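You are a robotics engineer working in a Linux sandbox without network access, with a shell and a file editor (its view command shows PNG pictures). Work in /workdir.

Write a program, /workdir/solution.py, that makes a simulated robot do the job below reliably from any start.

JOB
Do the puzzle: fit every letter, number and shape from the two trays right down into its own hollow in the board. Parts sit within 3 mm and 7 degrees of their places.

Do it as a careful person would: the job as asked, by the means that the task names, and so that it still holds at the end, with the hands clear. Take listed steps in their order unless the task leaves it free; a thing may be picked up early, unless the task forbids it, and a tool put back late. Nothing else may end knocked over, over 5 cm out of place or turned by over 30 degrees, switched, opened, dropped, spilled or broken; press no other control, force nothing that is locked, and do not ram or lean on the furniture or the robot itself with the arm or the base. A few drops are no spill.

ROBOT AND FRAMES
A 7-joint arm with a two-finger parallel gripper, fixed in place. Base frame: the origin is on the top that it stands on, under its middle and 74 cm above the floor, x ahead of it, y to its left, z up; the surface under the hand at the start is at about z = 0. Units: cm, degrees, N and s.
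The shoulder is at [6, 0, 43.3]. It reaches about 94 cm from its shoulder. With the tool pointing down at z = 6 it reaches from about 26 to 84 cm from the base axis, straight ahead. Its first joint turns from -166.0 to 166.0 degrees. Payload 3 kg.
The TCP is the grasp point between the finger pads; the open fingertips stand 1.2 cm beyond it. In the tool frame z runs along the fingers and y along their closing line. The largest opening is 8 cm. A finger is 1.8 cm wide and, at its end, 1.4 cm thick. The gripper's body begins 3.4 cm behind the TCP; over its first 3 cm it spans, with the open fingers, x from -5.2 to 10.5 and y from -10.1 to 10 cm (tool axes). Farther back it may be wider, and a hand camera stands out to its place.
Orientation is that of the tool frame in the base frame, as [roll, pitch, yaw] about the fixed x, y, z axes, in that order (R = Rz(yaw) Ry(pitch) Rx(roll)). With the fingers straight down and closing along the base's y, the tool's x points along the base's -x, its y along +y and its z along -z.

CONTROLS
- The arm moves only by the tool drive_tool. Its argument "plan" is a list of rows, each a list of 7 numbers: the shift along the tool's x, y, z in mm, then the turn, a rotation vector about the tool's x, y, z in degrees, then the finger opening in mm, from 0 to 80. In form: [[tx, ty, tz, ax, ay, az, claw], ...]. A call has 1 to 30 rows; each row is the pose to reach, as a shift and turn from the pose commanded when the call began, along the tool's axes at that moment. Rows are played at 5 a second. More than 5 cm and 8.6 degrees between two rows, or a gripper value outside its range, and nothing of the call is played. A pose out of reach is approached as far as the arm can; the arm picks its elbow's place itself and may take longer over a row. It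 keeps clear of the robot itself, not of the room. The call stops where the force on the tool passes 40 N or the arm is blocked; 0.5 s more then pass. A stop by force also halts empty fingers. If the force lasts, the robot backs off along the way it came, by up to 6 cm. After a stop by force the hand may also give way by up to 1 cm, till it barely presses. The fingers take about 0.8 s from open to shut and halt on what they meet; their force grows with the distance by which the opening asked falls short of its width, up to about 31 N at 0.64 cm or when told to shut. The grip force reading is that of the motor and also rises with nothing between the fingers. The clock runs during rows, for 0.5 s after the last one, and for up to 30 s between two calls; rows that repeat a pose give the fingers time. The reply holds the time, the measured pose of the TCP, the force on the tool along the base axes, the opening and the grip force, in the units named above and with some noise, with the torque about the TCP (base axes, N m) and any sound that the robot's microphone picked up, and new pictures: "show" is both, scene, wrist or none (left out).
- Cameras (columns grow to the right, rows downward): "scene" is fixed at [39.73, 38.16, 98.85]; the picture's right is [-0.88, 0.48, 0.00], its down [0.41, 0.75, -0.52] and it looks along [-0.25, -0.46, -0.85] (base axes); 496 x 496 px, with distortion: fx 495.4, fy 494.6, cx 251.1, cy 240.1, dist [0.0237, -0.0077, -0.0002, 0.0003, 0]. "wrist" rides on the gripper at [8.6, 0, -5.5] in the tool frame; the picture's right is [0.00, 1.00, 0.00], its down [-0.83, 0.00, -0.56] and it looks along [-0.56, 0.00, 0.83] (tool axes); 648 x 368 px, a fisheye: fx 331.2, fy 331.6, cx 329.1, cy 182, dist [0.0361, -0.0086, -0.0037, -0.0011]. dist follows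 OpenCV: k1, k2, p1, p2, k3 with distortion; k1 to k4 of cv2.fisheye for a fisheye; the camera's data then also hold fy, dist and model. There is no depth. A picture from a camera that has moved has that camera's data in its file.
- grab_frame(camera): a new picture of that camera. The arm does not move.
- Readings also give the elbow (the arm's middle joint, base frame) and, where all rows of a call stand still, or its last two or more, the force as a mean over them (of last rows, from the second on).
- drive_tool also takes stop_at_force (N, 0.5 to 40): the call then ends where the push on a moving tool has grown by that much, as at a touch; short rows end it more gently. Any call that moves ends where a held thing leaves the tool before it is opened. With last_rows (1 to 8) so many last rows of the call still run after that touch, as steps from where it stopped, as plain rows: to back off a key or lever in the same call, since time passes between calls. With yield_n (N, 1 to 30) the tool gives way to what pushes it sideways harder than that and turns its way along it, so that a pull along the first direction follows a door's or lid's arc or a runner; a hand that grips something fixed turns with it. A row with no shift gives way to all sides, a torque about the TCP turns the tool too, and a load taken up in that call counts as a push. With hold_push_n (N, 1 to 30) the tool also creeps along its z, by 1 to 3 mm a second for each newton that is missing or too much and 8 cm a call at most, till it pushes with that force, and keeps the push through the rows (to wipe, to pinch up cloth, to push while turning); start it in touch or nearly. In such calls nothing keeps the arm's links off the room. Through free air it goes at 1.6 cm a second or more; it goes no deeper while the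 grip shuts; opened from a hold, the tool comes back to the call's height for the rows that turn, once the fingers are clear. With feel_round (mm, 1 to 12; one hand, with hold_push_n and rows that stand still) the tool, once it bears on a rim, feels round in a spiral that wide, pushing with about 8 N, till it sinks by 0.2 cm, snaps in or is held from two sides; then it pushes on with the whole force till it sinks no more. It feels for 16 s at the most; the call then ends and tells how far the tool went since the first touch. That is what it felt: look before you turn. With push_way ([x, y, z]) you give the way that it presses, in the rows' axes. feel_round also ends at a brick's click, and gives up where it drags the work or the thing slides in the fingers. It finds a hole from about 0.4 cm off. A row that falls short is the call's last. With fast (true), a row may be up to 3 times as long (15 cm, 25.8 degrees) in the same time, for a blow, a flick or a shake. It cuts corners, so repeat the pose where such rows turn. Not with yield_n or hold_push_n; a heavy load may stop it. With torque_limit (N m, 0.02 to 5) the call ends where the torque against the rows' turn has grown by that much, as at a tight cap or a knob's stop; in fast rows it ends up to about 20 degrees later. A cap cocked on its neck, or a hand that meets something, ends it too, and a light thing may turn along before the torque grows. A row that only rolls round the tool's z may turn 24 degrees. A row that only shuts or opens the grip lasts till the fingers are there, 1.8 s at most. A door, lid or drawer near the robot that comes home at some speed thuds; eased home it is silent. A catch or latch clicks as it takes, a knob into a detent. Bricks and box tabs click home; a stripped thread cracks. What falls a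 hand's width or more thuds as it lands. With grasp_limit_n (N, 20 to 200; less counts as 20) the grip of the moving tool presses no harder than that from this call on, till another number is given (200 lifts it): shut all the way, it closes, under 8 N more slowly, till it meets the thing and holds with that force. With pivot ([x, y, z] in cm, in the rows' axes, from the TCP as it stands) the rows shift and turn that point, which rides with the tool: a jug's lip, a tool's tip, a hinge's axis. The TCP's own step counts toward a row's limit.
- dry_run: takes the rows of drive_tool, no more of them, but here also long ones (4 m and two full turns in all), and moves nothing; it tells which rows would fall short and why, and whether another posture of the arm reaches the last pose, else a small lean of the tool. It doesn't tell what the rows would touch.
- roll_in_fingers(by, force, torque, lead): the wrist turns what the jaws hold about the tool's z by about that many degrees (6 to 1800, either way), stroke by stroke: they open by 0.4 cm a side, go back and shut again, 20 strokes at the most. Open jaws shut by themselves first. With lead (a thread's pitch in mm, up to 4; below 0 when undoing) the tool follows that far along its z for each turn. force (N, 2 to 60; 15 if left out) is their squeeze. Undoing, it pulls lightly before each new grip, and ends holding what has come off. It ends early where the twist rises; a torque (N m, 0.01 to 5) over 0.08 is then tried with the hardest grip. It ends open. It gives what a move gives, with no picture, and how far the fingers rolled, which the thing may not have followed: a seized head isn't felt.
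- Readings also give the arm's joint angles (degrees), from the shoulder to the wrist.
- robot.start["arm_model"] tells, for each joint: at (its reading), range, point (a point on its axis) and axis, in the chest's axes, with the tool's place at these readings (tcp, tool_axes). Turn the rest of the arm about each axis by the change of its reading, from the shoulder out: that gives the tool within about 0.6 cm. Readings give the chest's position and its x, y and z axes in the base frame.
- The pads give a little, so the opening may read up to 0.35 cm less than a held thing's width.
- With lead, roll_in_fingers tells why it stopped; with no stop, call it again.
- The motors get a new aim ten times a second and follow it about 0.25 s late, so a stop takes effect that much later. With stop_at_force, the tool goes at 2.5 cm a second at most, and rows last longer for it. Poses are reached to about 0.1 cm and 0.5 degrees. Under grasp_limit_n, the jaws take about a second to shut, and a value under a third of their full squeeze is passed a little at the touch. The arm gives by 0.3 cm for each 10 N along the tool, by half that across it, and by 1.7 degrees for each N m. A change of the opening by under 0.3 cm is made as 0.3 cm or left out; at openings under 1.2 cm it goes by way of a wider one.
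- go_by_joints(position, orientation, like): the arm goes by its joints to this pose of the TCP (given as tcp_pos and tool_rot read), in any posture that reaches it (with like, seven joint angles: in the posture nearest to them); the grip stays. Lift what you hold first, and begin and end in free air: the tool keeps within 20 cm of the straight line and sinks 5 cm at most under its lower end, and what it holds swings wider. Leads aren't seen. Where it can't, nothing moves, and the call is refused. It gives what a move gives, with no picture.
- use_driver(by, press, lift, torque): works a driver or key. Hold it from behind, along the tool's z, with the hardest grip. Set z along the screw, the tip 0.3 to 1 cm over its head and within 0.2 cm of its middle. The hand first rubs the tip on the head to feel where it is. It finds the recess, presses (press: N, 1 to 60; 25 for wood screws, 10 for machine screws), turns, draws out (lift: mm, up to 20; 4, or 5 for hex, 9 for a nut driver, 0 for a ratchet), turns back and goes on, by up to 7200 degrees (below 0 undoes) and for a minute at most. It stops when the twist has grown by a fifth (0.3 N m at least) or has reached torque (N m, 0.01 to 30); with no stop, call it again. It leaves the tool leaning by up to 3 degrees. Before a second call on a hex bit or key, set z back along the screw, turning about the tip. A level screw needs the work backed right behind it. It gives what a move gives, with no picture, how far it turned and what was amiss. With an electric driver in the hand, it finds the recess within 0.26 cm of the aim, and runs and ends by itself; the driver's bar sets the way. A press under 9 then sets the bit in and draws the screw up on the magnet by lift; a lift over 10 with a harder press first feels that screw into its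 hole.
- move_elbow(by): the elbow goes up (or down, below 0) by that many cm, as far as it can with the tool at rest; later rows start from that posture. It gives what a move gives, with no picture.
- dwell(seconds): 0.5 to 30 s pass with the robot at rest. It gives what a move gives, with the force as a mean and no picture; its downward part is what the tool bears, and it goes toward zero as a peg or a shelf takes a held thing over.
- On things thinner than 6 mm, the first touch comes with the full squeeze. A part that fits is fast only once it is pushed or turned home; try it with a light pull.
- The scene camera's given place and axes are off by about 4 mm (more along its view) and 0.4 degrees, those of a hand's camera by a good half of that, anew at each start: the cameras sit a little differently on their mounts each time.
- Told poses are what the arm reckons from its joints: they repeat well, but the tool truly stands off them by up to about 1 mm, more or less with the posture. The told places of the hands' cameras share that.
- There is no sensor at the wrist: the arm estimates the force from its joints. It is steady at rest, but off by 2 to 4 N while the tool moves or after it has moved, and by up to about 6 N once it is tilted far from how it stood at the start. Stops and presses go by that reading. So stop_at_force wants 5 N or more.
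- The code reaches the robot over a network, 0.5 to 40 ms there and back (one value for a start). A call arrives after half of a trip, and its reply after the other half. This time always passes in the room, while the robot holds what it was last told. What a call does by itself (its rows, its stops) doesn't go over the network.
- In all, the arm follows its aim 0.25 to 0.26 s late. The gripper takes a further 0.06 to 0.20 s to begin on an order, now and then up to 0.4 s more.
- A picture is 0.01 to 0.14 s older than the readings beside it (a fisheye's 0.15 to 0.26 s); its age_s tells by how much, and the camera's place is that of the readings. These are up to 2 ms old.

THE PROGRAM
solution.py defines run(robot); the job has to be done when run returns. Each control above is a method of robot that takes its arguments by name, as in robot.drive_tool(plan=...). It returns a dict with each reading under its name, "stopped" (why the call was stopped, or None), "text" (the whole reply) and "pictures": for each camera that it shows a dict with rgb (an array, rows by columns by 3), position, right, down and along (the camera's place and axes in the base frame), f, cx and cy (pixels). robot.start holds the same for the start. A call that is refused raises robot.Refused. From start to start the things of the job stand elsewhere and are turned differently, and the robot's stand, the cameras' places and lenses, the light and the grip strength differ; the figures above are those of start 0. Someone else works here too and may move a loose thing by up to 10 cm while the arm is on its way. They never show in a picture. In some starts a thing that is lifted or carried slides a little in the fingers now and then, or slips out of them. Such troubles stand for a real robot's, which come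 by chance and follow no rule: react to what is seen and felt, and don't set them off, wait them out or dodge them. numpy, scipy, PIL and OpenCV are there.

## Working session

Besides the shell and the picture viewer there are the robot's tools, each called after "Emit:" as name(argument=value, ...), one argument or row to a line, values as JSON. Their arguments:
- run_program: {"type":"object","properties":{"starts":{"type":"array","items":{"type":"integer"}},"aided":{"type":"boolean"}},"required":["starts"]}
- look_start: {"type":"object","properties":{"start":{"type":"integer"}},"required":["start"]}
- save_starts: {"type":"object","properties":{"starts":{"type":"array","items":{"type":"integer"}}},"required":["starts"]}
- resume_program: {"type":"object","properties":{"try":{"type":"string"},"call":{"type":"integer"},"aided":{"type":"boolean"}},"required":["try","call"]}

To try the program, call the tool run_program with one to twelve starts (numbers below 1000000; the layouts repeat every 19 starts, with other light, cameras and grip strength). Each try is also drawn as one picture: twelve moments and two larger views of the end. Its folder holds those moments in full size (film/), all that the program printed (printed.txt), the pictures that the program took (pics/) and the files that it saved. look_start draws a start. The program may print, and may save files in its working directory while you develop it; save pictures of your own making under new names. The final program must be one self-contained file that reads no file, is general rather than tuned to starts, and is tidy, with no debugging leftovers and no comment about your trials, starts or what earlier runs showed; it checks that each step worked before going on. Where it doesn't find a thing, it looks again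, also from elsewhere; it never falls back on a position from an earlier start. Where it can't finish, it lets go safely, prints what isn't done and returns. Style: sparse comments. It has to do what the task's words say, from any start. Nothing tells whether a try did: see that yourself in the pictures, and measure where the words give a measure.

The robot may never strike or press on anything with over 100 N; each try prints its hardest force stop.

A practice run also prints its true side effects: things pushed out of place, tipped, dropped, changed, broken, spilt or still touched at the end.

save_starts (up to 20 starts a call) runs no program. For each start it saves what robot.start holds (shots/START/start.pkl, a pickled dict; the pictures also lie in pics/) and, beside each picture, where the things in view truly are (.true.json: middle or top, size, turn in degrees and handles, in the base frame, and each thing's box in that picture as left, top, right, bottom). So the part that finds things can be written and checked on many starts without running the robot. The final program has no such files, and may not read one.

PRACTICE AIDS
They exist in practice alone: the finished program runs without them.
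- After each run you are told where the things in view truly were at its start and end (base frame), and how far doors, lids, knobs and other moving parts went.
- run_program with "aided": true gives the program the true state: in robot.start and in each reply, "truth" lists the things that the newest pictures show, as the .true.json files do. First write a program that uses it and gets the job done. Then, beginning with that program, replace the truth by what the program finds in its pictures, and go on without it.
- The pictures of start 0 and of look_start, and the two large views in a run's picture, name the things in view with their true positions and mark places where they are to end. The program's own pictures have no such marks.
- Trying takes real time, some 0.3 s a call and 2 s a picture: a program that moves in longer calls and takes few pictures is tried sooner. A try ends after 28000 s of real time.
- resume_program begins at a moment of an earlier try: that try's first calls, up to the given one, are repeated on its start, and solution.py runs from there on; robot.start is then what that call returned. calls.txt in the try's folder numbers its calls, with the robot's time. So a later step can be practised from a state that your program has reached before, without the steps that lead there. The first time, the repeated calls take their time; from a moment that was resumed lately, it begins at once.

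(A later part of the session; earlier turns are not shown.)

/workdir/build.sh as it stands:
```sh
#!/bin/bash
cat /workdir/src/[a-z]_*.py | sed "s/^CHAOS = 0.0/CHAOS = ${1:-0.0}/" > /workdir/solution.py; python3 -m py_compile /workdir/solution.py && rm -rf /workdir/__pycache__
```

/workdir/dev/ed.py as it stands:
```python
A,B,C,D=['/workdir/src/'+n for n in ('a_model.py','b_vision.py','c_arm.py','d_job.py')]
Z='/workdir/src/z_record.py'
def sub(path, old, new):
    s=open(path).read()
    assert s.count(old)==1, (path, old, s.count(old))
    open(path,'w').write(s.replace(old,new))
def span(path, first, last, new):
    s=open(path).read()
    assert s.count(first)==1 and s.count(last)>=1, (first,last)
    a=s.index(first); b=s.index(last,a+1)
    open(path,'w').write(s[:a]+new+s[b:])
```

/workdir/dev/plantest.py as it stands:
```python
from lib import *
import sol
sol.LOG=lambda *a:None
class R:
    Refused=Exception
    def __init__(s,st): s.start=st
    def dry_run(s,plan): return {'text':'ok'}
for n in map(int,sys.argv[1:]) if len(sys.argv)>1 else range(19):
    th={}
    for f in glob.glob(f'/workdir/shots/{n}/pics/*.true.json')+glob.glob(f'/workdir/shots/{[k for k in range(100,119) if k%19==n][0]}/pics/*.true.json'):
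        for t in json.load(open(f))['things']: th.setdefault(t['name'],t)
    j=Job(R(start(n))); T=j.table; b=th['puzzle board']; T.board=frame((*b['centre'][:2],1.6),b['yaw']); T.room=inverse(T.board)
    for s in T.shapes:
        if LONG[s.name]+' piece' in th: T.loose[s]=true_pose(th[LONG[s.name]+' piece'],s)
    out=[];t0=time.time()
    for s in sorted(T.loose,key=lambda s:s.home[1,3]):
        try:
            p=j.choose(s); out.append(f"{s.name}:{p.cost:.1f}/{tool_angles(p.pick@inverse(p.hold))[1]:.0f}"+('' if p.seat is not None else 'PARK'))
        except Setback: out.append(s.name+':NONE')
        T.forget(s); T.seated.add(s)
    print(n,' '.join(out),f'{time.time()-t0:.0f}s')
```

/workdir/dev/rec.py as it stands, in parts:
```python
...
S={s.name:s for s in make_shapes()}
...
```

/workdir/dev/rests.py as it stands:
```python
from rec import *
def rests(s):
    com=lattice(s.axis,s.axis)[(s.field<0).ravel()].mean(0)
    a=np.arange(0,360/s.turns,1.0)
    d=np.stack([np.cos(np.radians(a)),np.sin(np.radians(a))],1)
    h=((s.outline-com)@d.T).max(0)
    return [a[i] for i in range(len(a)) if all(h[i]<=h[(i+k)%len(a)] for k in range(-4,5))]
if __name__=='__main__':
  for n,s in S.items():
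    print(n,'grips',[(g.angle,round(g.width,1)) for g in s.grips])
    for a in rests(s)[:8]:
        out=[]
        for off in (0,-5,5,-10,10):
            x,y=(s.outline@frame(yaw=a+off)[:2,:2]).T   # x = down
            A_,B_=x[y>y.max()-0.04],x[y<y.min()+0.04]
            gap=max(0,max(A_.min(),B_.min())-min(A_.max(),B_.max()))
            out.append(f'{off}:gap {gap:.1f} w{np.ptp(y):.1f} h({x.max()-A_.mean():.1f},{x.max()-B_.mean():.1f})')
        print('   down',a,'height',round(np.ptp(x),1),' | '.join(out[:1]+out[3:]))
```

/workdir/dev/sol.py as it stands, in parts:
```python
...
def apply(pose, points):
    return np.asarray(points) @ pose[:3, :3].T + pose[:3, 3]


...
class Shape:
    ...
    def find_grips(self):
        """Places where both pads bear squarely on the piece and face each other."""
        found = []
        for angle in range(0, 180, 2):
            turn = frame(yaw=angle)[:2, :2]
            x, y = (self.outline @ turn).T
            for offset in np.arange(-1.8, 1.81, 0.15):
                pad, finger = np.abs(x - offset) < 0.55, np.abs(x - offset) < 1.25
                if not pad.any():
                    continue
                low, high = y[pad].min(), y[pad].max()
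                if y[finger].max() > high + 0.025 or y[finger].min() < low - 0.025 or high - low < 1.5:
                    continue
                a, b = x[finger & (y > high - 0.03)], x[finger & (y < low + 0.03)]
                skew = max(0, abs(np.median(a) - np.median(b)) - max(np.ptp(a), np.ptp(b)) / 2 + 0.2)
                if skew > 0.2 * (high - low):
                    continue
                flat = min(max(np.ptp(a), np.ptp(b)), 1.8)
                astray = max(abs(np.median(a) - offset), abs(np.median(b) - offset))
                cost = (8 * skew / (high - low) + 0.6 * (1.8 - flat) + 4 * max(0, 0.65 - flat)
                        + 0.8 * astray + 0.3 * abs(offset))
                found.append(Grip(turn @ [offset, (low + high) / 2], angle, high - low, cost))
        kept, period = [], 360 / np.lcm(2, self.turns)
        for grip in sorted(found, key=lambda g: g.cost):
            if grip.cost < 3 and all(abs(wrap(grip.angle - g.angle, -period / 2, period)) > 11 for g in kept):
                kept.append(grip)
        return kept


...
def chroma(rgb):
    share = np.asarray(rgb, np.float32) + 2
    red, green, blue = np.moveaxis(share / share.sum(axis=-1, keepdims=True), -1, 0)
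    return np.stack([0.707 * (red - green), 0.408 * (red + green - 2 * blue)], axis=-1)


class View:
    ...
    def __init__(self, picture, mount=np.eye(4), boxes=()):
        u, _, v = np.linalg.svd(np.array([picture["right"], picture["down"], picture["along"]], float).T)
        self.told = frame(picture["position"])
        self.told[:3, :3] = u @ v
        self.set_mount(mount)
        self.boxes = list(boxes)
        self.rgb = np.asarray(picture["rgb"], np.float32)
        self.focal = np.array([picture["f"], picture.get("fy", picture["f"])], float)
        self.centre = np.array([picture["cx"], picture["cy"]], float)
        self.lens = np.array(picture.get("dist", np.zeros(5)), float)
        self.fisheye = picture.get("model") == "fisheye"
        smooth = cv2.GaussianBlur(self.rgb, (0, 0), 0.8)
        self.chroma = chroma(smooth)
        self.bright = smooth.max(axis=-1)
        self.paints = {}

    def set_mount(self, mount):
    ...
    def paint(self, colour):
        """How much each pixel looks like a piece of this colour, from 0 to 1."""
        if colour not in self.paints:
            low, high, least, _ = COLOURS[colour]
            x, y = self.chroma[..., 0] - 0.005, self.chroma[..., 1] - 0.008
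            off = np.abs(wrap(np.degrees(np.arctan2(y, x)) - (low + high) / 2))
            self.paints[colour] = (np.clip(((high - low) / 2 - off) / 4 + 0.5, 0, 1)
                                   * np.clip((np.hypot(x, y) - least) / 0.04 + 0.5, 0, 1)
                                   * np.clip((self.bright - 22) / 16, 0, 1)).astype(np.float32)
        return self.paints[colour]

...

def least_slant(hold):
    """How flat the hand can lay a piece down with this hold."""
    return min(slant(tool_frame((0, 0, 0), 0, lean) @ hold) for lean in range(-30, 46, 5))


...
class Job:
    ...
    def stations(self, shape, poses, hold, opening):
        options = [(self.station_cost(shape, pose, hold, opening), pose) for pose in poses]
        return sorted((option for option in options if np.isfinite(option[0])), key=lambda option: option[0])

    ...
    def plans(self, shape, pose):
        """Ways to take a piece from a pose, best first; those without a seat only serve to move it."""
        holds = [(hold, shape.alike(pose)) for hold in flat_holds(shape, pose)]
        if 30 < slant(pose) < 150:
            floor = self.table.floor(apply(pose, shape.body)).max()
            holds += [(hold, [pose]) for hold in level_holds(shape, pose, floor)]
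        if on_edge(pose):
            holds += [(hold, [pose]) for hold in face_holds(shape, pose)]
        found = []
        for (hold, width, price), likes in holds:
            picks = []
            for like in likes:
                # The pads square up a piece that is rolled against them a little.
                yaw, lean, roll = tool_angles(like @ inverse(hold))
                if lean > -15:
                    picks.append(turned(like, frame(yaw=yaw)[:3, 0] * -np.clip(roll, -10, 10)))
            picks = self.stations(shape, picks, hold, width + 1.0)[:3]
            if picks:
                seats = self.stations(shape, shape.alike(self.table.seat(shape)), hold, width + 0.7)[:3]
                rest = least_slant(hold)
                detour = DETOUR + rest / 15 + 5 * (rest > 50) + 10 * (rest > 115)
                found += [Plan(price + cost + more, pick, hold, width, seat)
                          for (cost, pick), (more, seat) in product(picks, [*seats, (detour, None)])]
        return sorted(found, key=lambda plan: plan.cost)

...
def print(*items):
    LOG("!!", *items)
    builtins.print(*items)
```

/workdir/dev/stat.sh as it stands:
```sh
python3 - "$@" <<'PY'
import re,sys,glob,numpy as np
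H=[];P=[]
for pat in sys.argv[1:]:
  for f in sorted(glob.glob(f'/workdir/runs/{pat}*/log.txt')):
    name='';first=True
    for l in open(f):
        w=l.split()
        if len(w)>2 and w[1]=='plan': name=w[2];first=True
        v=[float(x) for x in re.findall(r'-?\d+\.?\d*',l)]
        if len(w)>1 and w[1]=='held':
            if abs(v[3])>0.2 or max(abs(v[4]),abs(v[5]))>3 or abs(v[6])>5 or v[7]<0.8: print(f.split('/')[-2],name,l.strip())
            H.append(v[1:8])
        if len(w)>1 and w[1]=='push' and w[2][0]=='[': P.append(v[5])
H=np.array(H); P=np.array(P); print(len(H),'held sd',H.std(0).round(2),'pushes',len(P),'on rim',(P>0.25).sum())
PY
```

View /workdir/dev/t.png

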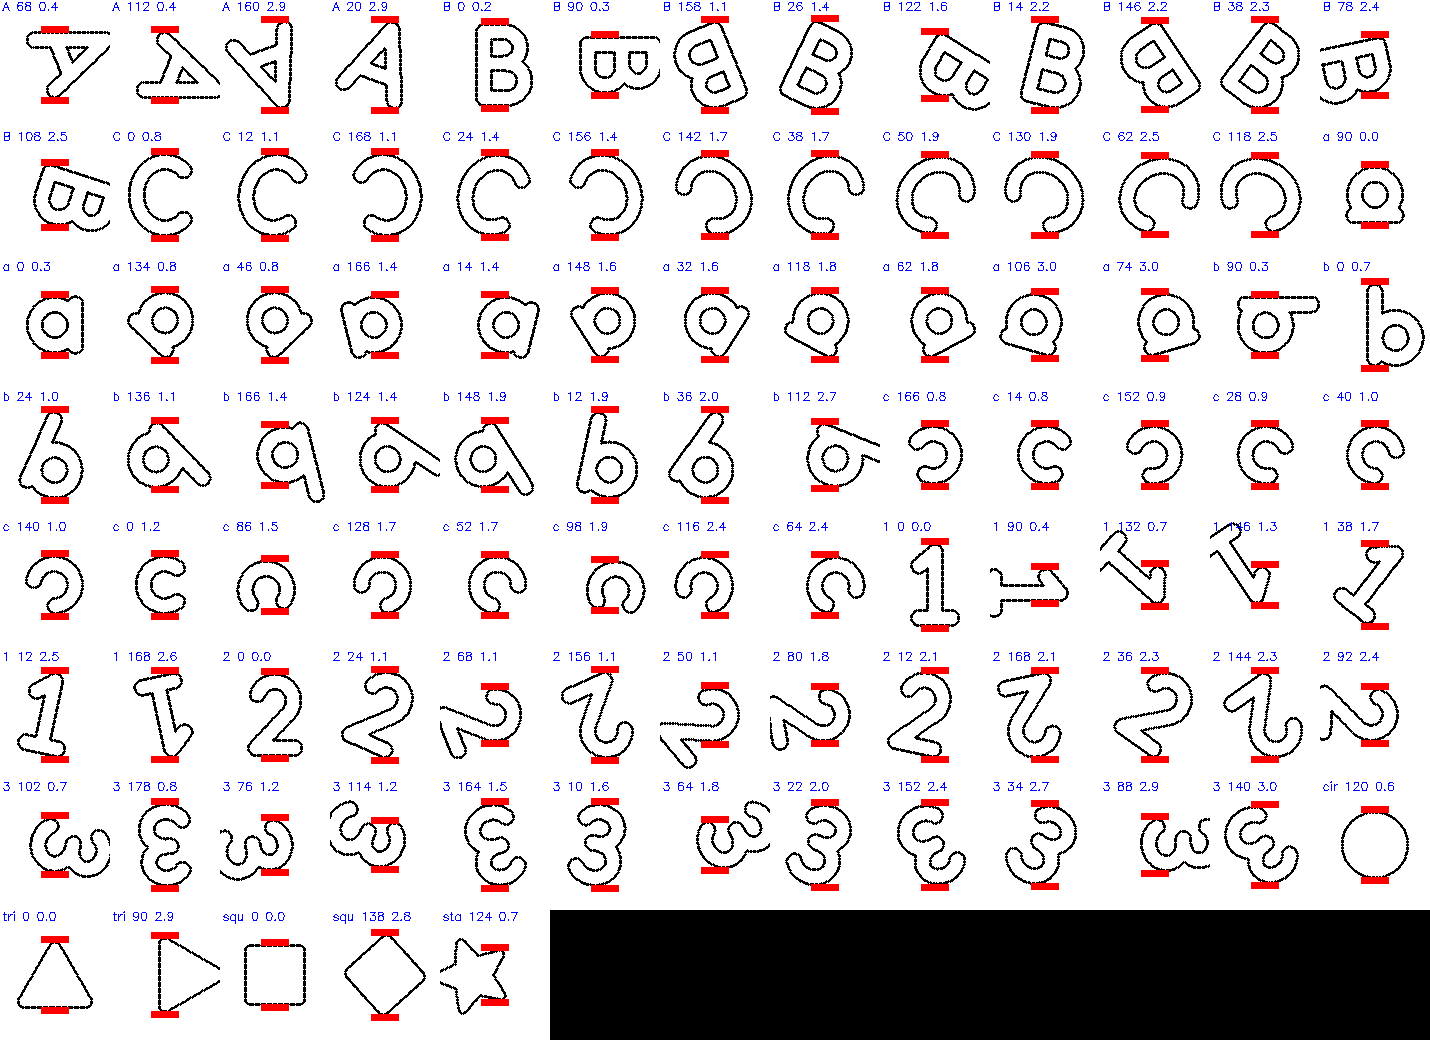

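```bash
cd /workdir/dev; python3 - <<'EOF'
from ed import *
sub(A,'''                if skew > 0.2 * (high - low):
''','''                if skew > 0.2 * (high - low) or max(np.abs(a - offset).min(), np.abs(b - offset).min()) > 0.35:
''')
sub(B,'''        self.bright = smooth.max(axis=-1)
''','''        self.bright = smooth.max(axis=-1)
        self.light = smooth.sum(axis=-1)
''')
sub(B,'''            x, y = self.chroma[..., 0] - 0.005''','''            # A sheen makes a piece lighter and paler.
            least = np.clip(least * 460 / (self.light + 1), min(least, 0.14), least)
            x, y = self.chroma[..., 0] - 0.005''')
sub(D,'''def least_slant(hold):''','''def fits_hand(shape, hold, width):
    """Whether the piece stays clear of the palm and of the fingers above their pads."""
    x, y, z = np.abs(apply(hold, shape.body) - (0, 0, 1.3)).T
    return not (z[x < 3] > 4.4).any() and not (y[(x < 1) & (z > 2.4)] > width / 2 + 0.2).any()


def least_slant(hold):''')
sub(D,'''            picks = self.stations(shape, picks, hold, width + 1.0)[:3]
            if picks:
''','''            picks = self.stations(shape, picks, hold, width + 1.0)[:3]
            if picks and fits_hand(shape, hold, width):
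''')
EOF
python3 - <<'EOF'
from ed import *
sub(D,'''    x, y, z = np.abs(apply(hold, shape.body) - (0, 0, 1.3)).T
    return not (z[x < 3] > 4.4).any() and not (y[(x < 1) & (z > 2.4)] > width / 2 + 0.2).any()
''','''    x, y, z = apply(hold, shape.body).T
    at_palm = (np.abs(x) < 2.8) & (z < -3.1)
    at_fingers = (np.abs(x) < 1) & (z < -1) & (np.abs(y) > width / 2 + 0.2)
    return not (at_palm | at_fingers).any()
''')
from rec import *
for n,s in S.items(): print(n,[(g.angle,round(float(g.width),1),round(float(g.cost),1)) for g in s.grips])
EOF
(python3 plantest.py > /tmp/a.txt & python3 edgetest.py 1 5 > /tmp/b.txt; wait); cat /tmp/a.txt /tmp/b.txt
```

```text
A [(68, 4.3, 0.4), (112, 4.3, 0.4), (22, 5.7, 2.9), (158, 5.7, 2.9)]
B [(0, 5.4, 0.2), (90, 3.7, 0.3), (158, 5.7, 1.1), (26, 5.7, 1.4), (120, 4.1, 1.9), (14, 5.7, 2.2), (38, 5.7, 2.3), (144, 5.5, 2.3), (78, 3.6, 2.4), (108, 4.0, 2.5)]
C [(0, 5.4, 0.8), (12, 5.4, 1.1), (168, 5.4, 1.1), (24, 5.3, 1.4), (156, 5.3, 1.4), (142, 5.2, 1.7), (38, 5.2, 1.7), (50, 5.0, 1.9), (130, 5.0, 1.9), (118, 4.8, 2.7), (62, 4.8, 2.7)]
a [(90, 3.7, 0.0), (0, 3.7, 0.3), (134, 4.3, 0.8), (46, 4.3, 0.8), (166, 3.6, 1.4), (14, 3.6, 1.4), (148, 4.2, 1.6), (32, 4.2, 1.6), (118, 4.2, 1.8), (62, 4.2, 1.8)]
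b [(90, 3.7, 0.3), (0, 5.4, 0.7), (24, 5.7, 1.0), (132, 4.3, 1.2), (144, 4.2, 1.4), (168, 3.7, 1.5), (12, 5.6, 1.9), (36, 5.6, 2.0), (116, 4.2, 2.3), (156, 4.1, 2.7)]
c [(166, 3.8, 0.8), (14, 3.8, 0.8), (152, 3.8, 0.9), (28, 3.8, 0.9), (40, 3.8, 1.0), (140, 3.8, 1.0), (0, 3.8, 1.2), (128, 3.7, 1.7), (52, 3.7, 1.7), (114, 3.6, 2.4), (66, 3.6, 2.4)]
1 [(0, 5.4, 0.0), (90, 2.1, 0.4), (132, 2.4, 0.7), (40, 5.1, 1.9), (12, 5.5, 2.5), (168, 5.5, 2.8)]
2 [(0, 5.4, 0.0), (24, 5.6, 1.1), (68, 3.5, 1.1), (156, 5.6, 1.1), (50, 3.5, 1.1), (80, 3.4, 1.8), (12, 5.6, 2.1), (168, 5.6, 2.1), (92, 3.4, 2.4), (36, 5.5, 2.6), (142, 5.5, 2.7)]
3 [(102, 3.5, 0.7), (178, 5.4, 0.8), (76, 3.3, 1.2), (164, 5.3, 1.5), (116, 2.9, 1.6), (10, 5.4, 1.6), (64, 3.0, 1.8), (22, 5.3, 2.0), (152, 5.2, 2.4), (36, 5.1, 2.7)]
circle [(120, 4.4, 0.6)]
triangle [(0, 4.4, 0.0), (90, 4.9, 2.9)]
square [(0, 4.0, 0.0), (138, 5.3, 2.8)]
star [(124, 3.3, 0.7)]
0 1:3.9/20 2:2.2/30 3:0.9/20 star:0.8/20 square:0.2/20 a:1.5/20 c:2.2/30 b:0.9/20 triangle:0.1/20 circle:1.3/30 A:0.8/20 B:0.5/20 C:1.4/10 2s
1 1:0.9/20 2:1.7/20 3:2.8/38 star:1.8/45 square:0.8/38 a:0.6/20 c:2.5/20 b:0.9/20 triangle:0.5/20 circle:0.6/20 A:3.2/30 B:1.2/20 C:1.9/20 2s
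2 1:0.7/20 2:0.5/20 3:1.6/20 star:0.8/20 square:0.1/20 a:0.4/20 c:1.5/20 b:0.6/20 triangle:0.1/20 circle:0.6/20 A:0.8/20 B:1.0/20 C:1.5/20 2s
3 1:0.7/20 2:0.5/10 3:2.1/20 star:0.8/20 square:0.1/20 a:0.4/20 c:1.5/20 b:0.6/20 triangle:0.1/20 circle:0.6/20 A:1.6/30 B:1.0/20 C:1.6/20 2s
4 1:1.1/20 2:2.1/-0 3:1.1/20 star:1.2/20 square:0.2/20 a:0.6/20 c:1.4/20 b:0.8/20 triangle:0.5/20 circle:0.6/20 A:1.8/30 B:1.0/20 C:2.1/20 2s
5 1:1.9/20 2:5.5/20 3:3.2/45 star:1.8/45 square:0.8/38 a:1.1/10 c:1.9/30 b:1.8/10 triangle:0.2/20 circle:0.6/20 A:1.0/20 B:0.9/20 C:1.9/20 2s
6 1:1.2/10 2:0.5/10 3:1.6/20 star:1.2/30 square:0.4/20 a:0.6/20 c:1.4/20 b:0.6/20 triangle:0.1/20 circle:0.6/20 A:1.1/20 B:1.0/20 C:1.8/20 2s
7 1:0.7/20 2:0.5/10 3:1.2/20 star:0.8/20 square:0.1/20 a:0.4/20 c:1.5/20 b:0.5/20 triangle:0.1/20 circle:0.6/20 A:1.2/30 B:1.0/20 C:1.5/20 2s
8 1:1.2/20 2:3.9/20 3:4.1/30 star:1.7/38 square:0.8/30 a:0.6/20 c:1.5/20 b:0.8/20 triangle:0.4/20 circle:0.6/20 A:1.8/30 B:1.0/20 C:1.9/20 2s
9 1:3.2/30 2:1.9/30 3:0.9/20 star:0.8/20 square:0.2/20 a:0.1/20 c:2.1/30 b:0.8/20 triangle:0.1/20 circle:1.3/30 A:0.8/20 B:0.5/20 C:1.5/10 2s
10 1:1.2/10 2:0.5/10 3:1.8/30 star:1.2/30 square:0.5/30 a:0.4/20 c:1.4/20 b:0.6/20 triangle:0.1/20 circle:0.6/20 A:1.1/20 B:0.9/20 C:2.0/20 2s
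11 1:1.1/20 2:3.3/-0 3:0.9/20 star:1.4/20 square:0.1/20 a:0.6/20 c:1.5/20 b:1.0/10 triangle:0.6/20 circle:0.6/20 A:1.8/30 B:1.2/20 C:1.0/20 2s
12 1:1.1/20 2:2.1/-0 3:2.1/20 star:1.5/20 square:0.1/20 a:0.6/20 c:1.5/20 b:1.0/10 triangle:0.6/20 circle:0.6/20 A:2.3/30 B:1.2/20 C:2.1/20 2s
13 1:0.7/20 2:0.5/10 3:1.5/20 star:0.8/20 square:0.1/20 a:0.4/20 c:1.5/20 b:0.6/20 triangle:0.1/20 circle:0.6/20 A:1.0/20 B:1.0/20 C:1.5/20 2s
14 1:0.7/20 2:1.6/20 3:1.7/30 star:0.8/20 square:0.1/20 a:0.3/20 c:1.5/20 b:0.6/20 triangle:0.1/20 circle:0.6/20 A:0.8/20 B:0.9/20 C:1.5/20 2s
15 1:0.7/20 2:0.5/10 3:1.2/20 star:0.8/20 square:0.1/20 a:0.4/20 c:1.5/20 b:0.5/20 triangle:0.1/20 circle:0.6/20 A:0.9/20 B:1.0/20 C:1.5/20 2s
16 1:0.8/20 2:0.5/10 3:1.6/30 star:1.1/20 square:0.3/20 a:0.7/20 c:1.4/20 b:0.6/20 triangle:0.1/20 circle:0.6/20 A:2.6/30 B:1.0/20 C:1.8/20 2s
17 1:0.8/20 2:0.5/10 3:1.3/20 star:0.8/20 square:0.1/20 a:0.4/20 c:1.5/20 b:0.6/20 triangle:0.1/20 circle:0.6/20 A:0.9/20 B:1.0/20 C:1.2/20 2s
18 1:1.2/10 2:0.5/10 3:1.6/30 star:1.2/30 square:0.5/20 a:0.5/20 c:1.5/20 b:0.6/20 triangle:0.1/20 circle:0.6/20 A:1.4/30 B:1.1/20 C:1.8/20 2s
5 A 22.0:E12 L0->45 | 158.0:E10 L30->33 | 270.0:F18 L25->90
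5 B 8.0:E10 L30->30 | 90.0:E9 L45->15 | 180.0:E10 L30->30 | 270.0:E13 L-14->30 | None:E21 L45->99
5 C 0.0:E10 L30->30 | 180.0:E10 L30->30
5 a 0.0:E10 L-15->30 | 92.0:E10 L-15->30 | 180.0:E9 L45->15 | 268.0:E10 L-15->30
5 b 48.0:E10 L-12->33 | 180.0:E11 L0->45 | 270.0:E11 L25->32 | None:E22 L45->102
5 c 0.0:E9 L45->18 | 180.0:E9 L45->18
5 1 14.0:E10 L45->18 | 180.0:E10 L45->18 | 270.0:E10 L-15->30 | None:E24 L45->105
5 2 1.0:E10 L-15->30 | 178.0:E10 L-15->30 | 270.0:E11 L43->9 | None:E21 L45->102
5 3 3.0:E9 L45->18 | 178.0:E10 L30->30 | None:E23 L45->105
5 circle 3.0:E9 L45->18 | 9.0:E10 L45->18
5 triangle 30.0:E11 L-0->45
5 square 0.0:E9 L45->12
5 star 54.0:E11 L-12->33
```

```bash
cd /workdir; ./build.sh; grep -n "^CHAOS" solution.py
```

```text
1515:CHAOS = 0.0
```

Emit:
run_program(
  starts=[38,47,49,50,39,43,46,54],
)

```text
start 38: the program ran to its end; ended at 430 s after 358 calls; force stops 0; side effects: none; picture: runs/011_start38/film.png
truly, at the start (base frame, cm): puzzle board middle [27.2, -21.8, 0.8], turned -86.0 degrees; capital a piece middle [22.5, -49.8, 1.5], turned -67.0 degrees; capital b piece middle [31.0, 4.2, 1.5], turned -128.0 degrees; capital c piece middle [30.9, -60.4, 1.5], turned -39.0 degrees; small a piece middle [39.2, 4.4, 1.5], turned -107.0 degrees; small b piece middle [39.7, -50.2, 1.5], turned -58.0 degrees; small c piece middle [21.9, 16.5, 1.5], turned -148.0 degrees; number one piece middle [39.5, -60.7, 1.5], turned -76.0 degrees; number two piece middle [39.8, 17.8, 1.5], turned -117.0 degrees; number three piece middle [31.2, -50.1, 1.5], turned -47.0 degrees; circle piece middle [22.2, 6.0, 1.5], turned -90.0 degrees; triangle piece middle [31.6, 18.0, 1.5], turned -69.0 degrees; square piece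 middle [22.3, -60.2, 1.5], turned -122.0 degrees; star piece middle [35.8, 11.1, 1.5], turned -78.0 degrees; left puzzle tray middle [31.0, 11.0, 0.8], turned -90.0 degrees
truly, at the end (base frame, cm): puzzle board middle [27.2, -21.8, 0.8], turned -86.0 degrees; capital a piece middle [33.5, -7.7, 2.0], turned -86.0 degrees; capital b piece middle [34.1, -14.3, 2.0], turned -85.0 degrees; capital c piece middle [34.6, -20.8, 2.0], turned -86.0 degrees; small a piece middle [25.5, -8.3, 2.0], turned -86.0 degrees; small b piece middle [26.7, -14.8, 2.0], turned -85.0 degrees; small c piece middle [26.6, -21.4, 2.0], turned -86.0 degrees; number one piece middle [18.8, -8.9, 2.0], turned -86.0 degrees; number two piece middle [19.3, -15.4, 2.0], turned -86.0 degrees; number three piece middle [19.8, -22.0, 2.0], turned -86.0 degrees; circle piece middle [31.7, -28.1, 2.0], turned -157.0 degrees; triangle piece middle [31.4, -35.4, 2.0], turned 154.0 degrees; square piece middle [23.7, -28.6, 2.0], turned -176.0 degrees; star piece middle [24.1, -35.7, 2.0], turned -158.0 degrees; right puzzle tray middle [31.0, -55.2, 0.8], turned -91.0 degrees
All pieces are in their hollows.
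cpu 20

start 47: the program ran to its end; ended at 431 s after 368 calls; force stops 0; side effects: none; picture: runs/011_start47/film.png
truly, at the start (base frame, cm): puzzle board middle [28.2, -21.1, 0.8], turned -93.0 degrees; capital a piece middle [21.5, -50.4, 1.5], turned -66.0 degrees; capital b piece middle [31.0, 4.1, 1.5], turned -128.0 degrees; capital c piece middle [30.2, -60.8, 1.5], turned -38.0 degrees; small a piece middle [39.2, 4.4, 1.5], turned -107.0 degrees; small b piece middle [38.7, -50.3, 1.5], turned -57.0 degrees; small c piece middle [21.9, 16.5, 1.5], turned -148.0 degrees; number one piece middle [38.9, -60.8, 1.5], turned -75.0 degrees; number two piece middle [39.8, 17.8, 1.5], turned -117.0 degrees; number three piece middle [30.2, -50.4, 1.5], turned -46.0 degrees; circle piece middle [22.2, 6.0, 1.5], turned -90.0 degrees; triangle piece middle [31.6, 18.0, 1.5], turned -69.0 degrees; square piece middle [21.6, -60.8, 1.5], turned -121.0 degrees; star piece middle [35.8, 11.0, 1.5], turned -78.0 degrees; green plug middle [17.7, -72.7, 0.6], turned -90.0 degrees
truly, at the end (base frame, cm): puzzle board middle [28.2, -21.1, 0.8], turned -93.0 degrees; capital a piece middle [36.4, -8.0, 2.0], turned -93.0 degrees; capital b piece middle [36.0, -14.6, 2.0], turned -93.0 degrees; capital c piece middle [35.7, -21.2, 2.0], turned -94.0 degrees; small a piece middle [28.4, -7.6, 2.0], turned -93.0 degrees; small b piece middle [28.6, -14.1, 2.0], turned -93.0 degrees; small c piece middle [27.6, -20.7, 2.0], turned -93.0 degrees; number one piece middle [21.7, -7.2, 2.0], turned -93.0 degrees; number two piece middle [21.3, -13.7, 2.0], turned -93.0 degrees; number three piece middle [20.9, -20.4, 2.0], turned -93.0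 degrees; circle piece middle [31.9, -28.0, 2.0], turned -160.0 degrees; triangle piece middle [30.6, -35.2, 2.0], turned 147.0 degrees; square piece middle [23.9, -27.5, 2.0], turned 177.0 degrees; star piece middle [23.3, -34.5, 2.0], turned -165.0 degrees; right puzzle tray middle [30.2, -55.5, 0.8], turned -90.0 degrees
c: it slipped out of the fingers
All pieces are in their hollows.
cpu 18

start 49: the program ran to its end; ended at 442 s after 371 calls; force stops 0; side effects: none; picture: runs/011_start49/film.png
truly, at the start (base frame, cm): puzzle board middle [38.0, 0.4, 0.8], turned -137.0 degrees; capital a piece middle [16.0, -15.7, 1.5], turned -111.0 degrees; capital b piece middle [60.4, 16.7, 1.5], turned -177.0 degrees; capital c piece middle [13.4, -27.9, 1.5], turned 123.0 degrees; small a piece middle [66.0, 10.6, 1.5], turned -156.0 degrees; small b piece middle [28.1, -27.8, 1.5], turned -102.0 degrees; small c piece middle [63.7, 31.6, 1.5], turned 163.0 degrees; number one piece middle [20.7, -35.3, 1.5], turned -120.0 degrees; number two piece middle [76.5, 19.0, 1.5], turned -166.0 degrees; number three piece middle [19.9, -23.0, 1.5], turned 91.0 degrees; circle piece middle [56.0, 24.5, 1.5], turned -139.0 degrees; triangle piece middle [71.2, 25.4, 1.5], turned -118.0 degrees; square piece middle [8.6, -23.1, 1.5], turned -166.0 degrees; star piece middle [68.7, 17.6, 1.5], turned -127.0 degrees; left puzzle tray middle [65.6, 21.2, 0.8], turned -139.0 degrees; yellow plug middle [68.2, 43.1, 0.6], turned -135.0 degrees
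truly, at the end (base frame, cm): puzzle board middle [38.0, 0.4, 0.8], turned -137.0 degrees; capital a piece middle [53.0, 4.2, 2.0], turned -137.0 degrees; capital b piece middle [48.1, -0.3, 2.0], turned -136.0 degrees; capital c piece middle [43.4, -4.8, 2.0], turned -137.0 degrees; small a piece middle [47.6, 10.1, 2.0], turned -137.0 degrees; small b piece middle [43.1, 5.1, 2.0], turned -137.0 degrees; small c piece middle [38.0, 1.1, 2.0], turned -137.0 degrees; number one piece middle [42.8, 15.0, 2.0], turned -137.0 degrees; number two piece middle [38.1, 10.6, 2.0], turned -137.0 degrees; number three piece middle [33.3, 6.0, 2.0], turned -137.0 degrees; circle piece middle [35.9, -7.1, 2.0], turned -178.0 degrees; triangle piece middle [31.0, -11.7, 2.0], turned -137.0 degrees; square piece middle [30.5, -1.2, 2.0], turned -47.0 degrees; star piece middle [25.2, -5.9, 2.0], turned 151.0 degrees; right puzzle tray middle [18.4, -25.5, 0.8], turned -135.0 degrees
3: it slipped out of the fingers
square: it slipped out of the fingers
B: it slipped out of the fingers
All pieces are in their hollows.
cpu 20

start 50: the program ran to its end; ended at 527 s after 426 calls; force stops 0; side effects: none; picture: runs/011_start50/film.png
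truly, at the start (base frame, cm): puzzle board middle [37.6, 1.4, 0.8], turned -138.0 degrees; capital a piece middle [15.5, -15.6, 1.5], turned -110.0 degrees; capital b piece middle [60.2, 16.3, 1.5], turned -178.0 degrees; capital c piece middle [14.6, -29.1, 1.5], turned -82.0 degrees; small a piece middle [65.7, 10.1, 1.5], turned -157.0 degrees; small b piece middle [28.0, -27.5, 1.5], turned -101.0 degrees; small c piece middle [63.8, 31.2, 1.5], turned 162.0 degrees; number one piece middle [20.8, -35.1, 1.5], turned -119.0 degrees; number two piece middle [76.4, 18.4, 1.5], turned -167.0 degrees; number three piece middle [20.7, -23.5, 1.5], turned 9.0 degrees; circle piece middle [56.0, 24.1, 1.5], turned -140.0 degrees; triangle piece middle [71.2, 24.8, 1.5], turned -119.0 degrees; square piece middle [8.4, -23.2, 1.5], turned -165.0 degrees; star piece middle [68.6, 17.0, 1.5], turned -128.0 degrees; right puzzle tray middle [18.2, -25.3, 0.8], turned -134.0 degrees
truly, at the end (base frame, cm): puzzle board middle [37.6, 1.4, 0.8], turned -138.0 degrees; capital a piece middle [52.6, 5.1, 2.0], turned -138.0 degrees; capital b piece middle [47.8, 0.6, 2.0], turned -138.0 degrees; capital c piece middle [42.9, -3.9, 2.0], turned -138.0 degrees; small a piece middle [47.2, 10.9, 2.0], turned -138.0 degrees; small b piece middle [42.8, 6.1, 2.0], turned -138.0 degrees; small c piece middle [37.6, 2.1, 2.0], turned -138.0 degrees; number one piece middle [42.5, 15.9, 2.0], turned -138.0 degrees; number two piece middle [37.8, 11.6, 2.0], turned -137.0 degrees; number three piece middle [32.9, 7.0, 2.0], turned -138.0 degrees; circle piece middle [35.4, -6.0, 2.0], turned 173.0 degrees; triangle piece middle [30.4, -10.6, 2.0], turned -138.0 degrees; square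 piece middle [30.1, -0.1, 2.0], turned -48.0 degrees; star piece middle [24.8, -4.8, 2.0], turned 151.0 degrees; right puzzle tray middle [18.2, -25.3, 0.8], turned -134.0 degrees; left puzzle tray middle [65.5, 20.7, 0.8], turned -140.0 degrees
1: it does not lie where it was seen
1: it slipped out of the fingers
c: it slipped out of the fingers
All pieces are in their hollows.
cpu 44

start 39: the program ran to its end; ended at 406 s after 344 calls; force stops 0; side effects: none; picture: runs/011_start39/film.png
truly, at the start (base frame, cm): puzzle board middle [24.3, 12.7, 0.8], turned -89.0 degrees; capital a piece middle [16.8, -14.7, 1.5], turned -70.0 degrees; capital b piece middle [25.1, 39.8, 1.5], turned -133.0 degrees; capital c piece middle [24.6, -25.7, 1.5], turned -42.0 degrees; small a piece middle [33.3, 39.4, 1.5], turned -112.0 degrees; small b piece middle [33.9, -16.0, 1.5], turned -61.0 degrees; small c piece middle [17.1, 52.9, 1.5], turned -153.0 degrees; number one piece middle [33.2, -26.5, 1.5], turned -79.0 degrees; number two piece middle [35.0, 52.7, 1.5], turned -122.0 degrees; number three piece middle [25.4, -15.4, 1.5], turned -50.0 degrees; circle piece middle [16.5, 42.4, 1.5], turned -95.0 degrees; triangle piece middle [26.8, 53.6, 1.5], turned -74.0 degrees; square piece middle [16.0, -25.1, 1.5], turned -125.0 degrees; star piece middle [30.5, 46.3, 1.5], turned -83.0 degrees; right puzzle tray middle [25.0, -20.5, 0.8], turned -94.0 degrees; green lead middle [24.1, -39.0, 0.3]
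truly, at the end (base frame, cm): puzzle board middle [24.3, 12.7, 0.8], turned -89.0 degrees; capital a piece middle [31.4, 26.4, 2.0], turned -89.0 degrees; capital b piece middle [31.5, 19.8, 2.0], turned -88.0 degrees; capital c piece middle [31.6, 13.2, 2.0], turned -90.0 degrees; small a piece middle [23.4, 26.2, 2.0], turned -89.0 degrees; small b piece middle [24.2, 19.7, 2.0], turned -88.0 degrees; small c piece middle [23.7, 13.2, 2.0], turned -89.0 degrees; number one piece middle [16.7, 26.1, 2.0], turned -89.0 degrees; number two piece middle [16.7, 19.5, 2.0], turned -91.0 degrees; number three piece middle [16.9, 12.8, 2.0], turned -89.0 degrees; circle piece middle [28.4, 6.2, 2.0], turned -153.0 degrees; triangle piece middle [27.6, -1.2, 2.0], turned 151.0 degrees; square piece middle [20.4, 6.0, 2.0], turned -89.0 degrees; star piece middle [20.3, -1.0, 2.0], turned -161.0 degrees; left puzzle tray middle [25.7, 46.7, 0.8], turned -95.0 degrees
All pieces are in their hollows.
cpu 16

start 43: the program ran to its end; ended at 516 s after 441 calls; force stops 0; side effects: none; picture: runs/011_start43/film.png
truly, at the start (base frame, cm): puzzle board middle [25.2, 8.2, 0.8], turned -92.0 degrees; capital a piece middle [20.9, -18.9, 1.5], turned -69.0 degrees; capital b piece middle [30.9, 34.2, 1.5], turned -128.0 degrees; capital c piece middle [29.0, -29.8, 1.5], turned -41.0 degrees; small a piece middle [39.2, 34.4, 1.5], turned -107.0 degrees; small b piece middle [38.0, -19.8, 1.5], turned -60.0 degrees; small c piece middle [21.9, 46.5, 1.5], turned -148.0 degrees; number one piece middle [37.6, -30.3, 1.5], turned -78.0 degrees; number two piece middle [39.8, 47.8, 1.5], turned -117.0 degrees; number three piece middle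 [29.5, -19.4, 1.5], turned -49.0 degrees; circle piece middle [22.2, 36.0, 1.5], turned -90.0 degrees; triangle piece middle [31.5, 48.0, 1.5], turned -69.0 degrees; square piece middle [20.4, -29.3, 1.5], turned -124.0 degrees; star piece middle [35.8, 41.1, 1.5], turned -78.0 degrees
truly, at the end (base frame, cm): puzzle board middle [25.2, 8.2, 0.8], turned -92.0 degrees; capital a piece middle [33.1, 21.5, 2.0], turned -91.0 degrees; capital b piece middle [32.9, 14.9, 2.0], turned -92.0 degrees; capital c piece middle [32.6, 8.4, 2.0], turned -93.0 degrees; small a piece middle [25.0, 21.8, 2.0], turned -93.0 degrees; small b piece middle [25.5, 15.2, 2.0], turned -91.0 degrees; small c piece middle [24.7, 8.7, 2.0], turned -93.0 degrees; number one piece middle [18.2, 21.9, 2.0], turned -92.0 degrees; number two piece middle [18.0, 15.5, 2.0], turned -92.0 degrees; number three piece middle [17.8, 8.8, 2.0], turned -92.0 degrees; circle piece middle [28.9, 1.5, 2.0], turned -150.0 degrees; triangle piece middle [27.8, -5.8, 2.0], turned 148.0 degrees; square piece middle [21.0, 1.7, 2.0], turned -92.0 degrees; star piece middle [20.6, -5.2, 2.0], turned -164.0 degrees; right puzzle tray middle [29.2, -24.6, 0.8], turned -93.0 degrees
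star: it needs another grip
star: it needs another grip
star: it needs another grip
All pieces are in their hollows.
cpu 23

start 46: the program ran to its end; ended at 410 s after 339 calls; force stops 0; side effects: none; picture: runs/011_start46/film.png
truly, at the start (base frame, cm): puzzle board middle [25.6, 16.9, 0.8], turned -90.0 degrees; capital a piece middle [20.8, -9.9, 1.5], turned -70.0 degrees; capital b piece middle [30.5, 43.8, 1.5], turned -125.0 degrees; capital c piece middle [28.6, -20.9, 1.5], turned -42.0 degrees; small a piece middle [38.8, 44.4, 1.5], turned -104.0 degrees; small b piece middle [38.0, -11.2, 1.5], turned -61.0 degrees; small c piece middle [20.9, 55.7, 1.5], turned -145.0 degrees; number one piece middle [37.2, -21.7, 1.5], turned -79.0 degrees; number two piece middle [38.7, 57.9, 1.5], turned -114.0 degrees; number three piece middle [30.0, -13.7, 1.5], turned 106.0 degrees; circle piece middle [21.7, 45.2, 1.5], turned -87.0 degrees; triangle piece middle [30.4, 57.7, 1.5], turned -66.0 degrees; square piece middle [20.0, -20.3, 1.5], turned -125.0 degrees; star piece middle [35.0, 50.9, 1.5], turned -75.0 degrees; left puzzle tray middle [30.2, 50.6, 0.8], turned -87.0 degrees
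truly, at the end (base frame, cm): puzzle board middle [25.6, 16.9, 0.8], turned -90.0 degrees; capital a piece middle [33.0, 30.5, 2.0], turned -90.0 degrees; capital b piece middle [33.1, 23.8, 2.0], turned -90.0 degrees; capital c piece middle [32.9, 17.3, 2.0], turned -90.0 degrees; small a piece middle [25.1, 30.6, 2.0], turned -90.0 degrees; small b piece middle [25.6, 23.9, 2.0], turned -90.0 degrees; small c piece middle [24.9, 17.3, 2.0], turned -90.0 degrees; number one piece middle [18.3, 30.4, 2.0], turned -90.0 degrees; number two piece middle [18.3, 24.0, 2.0], turned -90.0 degrees; number three piece middle [18.1, 17.2, 2.0], turned -91.0 degrees; circle piece middle [29.5, 10.2, 2.0], turned -130.0 degrees; triangle piece middle [28.6, 2.9, 2.0], turned 150.0 degrees; square piece middle [21.5, 10.3, 2.0], turned -90.0 degrees; star piece middle [21.3, 3.4, 2.0], turned -162.0 degrees; left puzzle tray middle [30.2, 50.6, 0.8], turned -87.0 degrees
All pieces are in their hollows.
cpu 16

start 54: the program ran to its end; ended at 437 s after 364 calls; force stops 0; side effects: none; picture: runs/011_start54/film.png
truly, at the start (base frame, cm): puzzle board middle [33.7, -6.8, 0.8], turned -133.0 degrees; capital a piece middle [6.3, -21.2, 1.5], turned -105.0 degrees; capital b piece middle [53.1, 9.3, 1.5], turned -173.0 degrees; capital c piece middle [6.4, -34.7, 1.5], turned -77.0 degrees; small a piece middle [59.1, 3.6, 1.5], turned -152.0 degrees; small b piece middle [19.6, -32.1, 1.5], turned -96.0 degrees; small c piece middle [55.5, 24.5, 1.5], turned 167.0 degrees; number one piece middle [13.0, -40.2, 1.5], turned -114.0 degrees; number two piece middle [69.0, 12.7, 1.5], turned -162.0 degrees; number three piece middle [11.7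, -29.2, 1.5], turned 44.0 degrees; circle piece middle [48.2, 16.8, 1.5], turned -135.0 degrees; triangle piece middle [63.3, 18.7, 1.5], turned -114.0 degrees; square piece middle [-0.3, -29.3, 1.5], turned -160.0 degrees; star piece middle [61.4, 10.8, 1.5], turned -123.0 degrees; left puzzle tray middle [58.0, 14.1, 0.8], turned -135.0 degrees; yellow plug middle [61.1, 36.0, 0.6], turned -135.0 degrees
truly, at the end (base frame, cm): puzzle board middle [33.7, -6.8, 0.8], turned -133.0 degrees; capital a piece middle [48.4, -2.0, 2.0], turned -133.0 degrees; capital b piece middle [43.9, -6.9, 2.0], turned -133.0 degrees; capital c piece middle [39.3, -11.6, 2.0], turned -133.0 degrees; small a piece middle [42.6, 3.5, 2.0], turned -133.0 degrees; small b piece middle [38.5, -1.8, 2.0], turned -133.0 degrees; small c piece middle [33.6, -6.1, 2.0], turned -134.0 degrees; number one piece middle [37.6, 8.0, 2.0], turned -133.0 degrees; number two piece middle [33.1, 3.3, 2.0], turned -133.0 degrees; number three piece middle [28.5, -1.6, 2.0], turned -134.0 degrees; circle piece middle [32.1, -14.4, 2.0], turned 170.0 degrees; triangle piece middle [27.4, -19.3, 2.0], turned -133.0 degrees; square piece middle [26.2, -8.9, 2.0], turned -133.0 degrees; star piece middle [21.7, -13.9, 2.0], turned -133.0 degrees; left puzzle tray middle [58.0, 14.1, 0.8], turned -135.0 degrees; yellow plug middle [61.1, 36.0, 0.6], turned -135.0 degrees
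b: it needs another grip
All pieces are in their hollows.
cpu 19
```

```bash
cd /workdir; ls runs; bash dev/stat.sh 011; for d in runs/011*; do echo $d; grep -E "found|park|!!|SOUND|gone" $d/log.txt | cut -c1-110; done
```

```text
002_start4
003_start2
004_start2
006_start2
007_start1
007_start4
007_start5
007_start8
008_start3
008_start6
009_start21
010_start24
011_start38
011_start39
011_start43
011_start46
011_start47
011_start49
011_start50
011_start54
011_start38 1 58   held [-0.09 0.02 -0.02] [0.05 0.70 -0.31] [0.75 1]
011_start38 B 314   held [-0.08 -0.00 0.21] [-0.10 -1.42 -0.68] [0.91 1]
011_start43 2 69   held [-0.05 0.00 -0.03] [0.20 0.11 -1.06] [0.71 1]
011_start43 star 116   held [-0.05 0.14 0.17] [1.45 -1.36 2.76] [0.72 1]
011_start43 star 125   held [0.39 -0.12 0.26] [-0.51 -10.96 -2.47] [0.89 1]
011_start43 star 151   held [0.28 0.03 0.26] [0.10 -10.52 0.92] [0.92 1]
011_start43 star 177   held [0.29 -0.01 0.26] [0.11 -10.27 0.65] [0.95 1]
011_start43 star 203   held [0.05 0.00 -0.02] [-0.14 -0.25 1.00] [0.70 1]
011_start43 triangle 319   held [0.06 -0.05 -0.02] [-0.33 -0.24 -0.04] [0.79 1]
011_start47 1 40   held [0.18 0.18 -0.05] [0.62 -6.43 -4.19] [0.87 1]
011_start47 1 49   held [-0.15 -0.10 0.01] [-0.25 3.67 -0.35] [0.92 1]
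011_start47 square 141   held [-0.01 0.04 -0.26] [-0.11 -0.13 -0.28] [0.96 1]
011_start50 1 81   held [0.23 0.00 -0.09] [-0.53 -6.30 1.19] [0.87 1]
011_start50 1 90   held [0.08 -0.01 0.09] [-0.20 -3.90 -1.00] [0.84 1]
011_start50 3 138   held [0.09 0.06 0.02] [0.05 -0.60 -1.23] [0.78 1]
011_start50 a 207   held [0.04 0.07 -0.11] [0.10 -3.70 -0.16] [0.93 1]
011_start54 b 202   held [0.08 0.01 0.10] [0.13 -4.46 -0.28] [0.96 1]
119 held sd [0.08 0.06 0.07 0.25 1.99 0.81 0.07] pushes 114 on rim 11
runs/011_start38
 35   park [39.78 -60.48 0.51] -29.82 0.30 [-30.00 0.00 0.00]
 47   found 1 [39.69 -60.51 1.47] -29.74 0.81 [0.99 2]
358 !! All pieces are in their hollows.
358 !! cpu 20
runs/011_start39
 82     gone b [0.49 1]
344 !! All pieces are in their hollows.
344 !! cpu 16
runs/011_start43
 86     gone b [0.58 1]
125 !! star: it needs another grip
127   park [29.69 -19.57 0.96] 26.81 12.37 [-30.00 45.00 -0.00]
141   found star [29.43 -19.46 1.40] 26.32 0.51 [0.99 2]
151 !! star: it needs another grip
153   park [29.66 -19.56 0.90] 27.33 10.58 [-30.00 45.00 0.00]
167   found star [29.49 -19.46 1.48] 27.30 0.49 [0.99 2]
177 !! star: it needs another grip
179   park [29.66 -19.55 0.89] 26.99 10.31 [-30.00 45.00 -0.00]
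193   found star [29.50 -19.43 1.46] 27.53 0.42 [0.99 2]
441 !! All pieces are in their hollows.
441 !! cpu 23
runs/011_start46
339 !! All pieces are in their hollows.
339 !! cpu 16
runs/011_start47
186 !! c: it slipped out of the fingers
197   found c [30.40 -14.30 2.63] -113.43 1.54 [0.98 2]
368 !! All pieces are in their hollows.
368 !! cpu 18
runs/011_start49
 27     gone 1 [0.65 1]
 74     gone b [0.62 1]
 83 !! 3: it slipped out of the fingers
125 !! square: it slipped out of the fingers
136   found square [8.73 -22.95 1.30] 10.94 1.20 [0.98 2]
306 !! B: it slipped out of the fingers
317   found B [61.32 17.62 1.39] -176.29 0.52 [0.97 2]
371 !! All pieces are in their hollows.
371 !! cpu 20
runs/011_start50
 41     gone 1 [0.66 1]
 41 !! 1: it does not lie where it was seen
 50   found 1 [20.77 -35.18 1.55] -119.11 0.44 [1.00 2]
 60 !! 1: it slipped out of the fingers
 71   found 1 [34.96 -4.51 2.64] -125.18 14.64 [0.80 2]
228 !! c: it slipped out of the fingers
239   found c [61.90 32.23 1.57] 147.09 0.59 [1.00 2]
426 !! All pieces are in their hollows.
426 !! cpu 44
runs/011_start54
 71     gone b [0.57 1]
202 !! b: it needs another grip
204   park [59.79 3.45 0.55] -60.90 1.09 [30.00 24.00 -0.00]
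218   found b [59.87 3.42 1.31] -60.47 2.69 [0.94 2]
364 !! All pieces are in their hollows.
364 !! cpu 19
```

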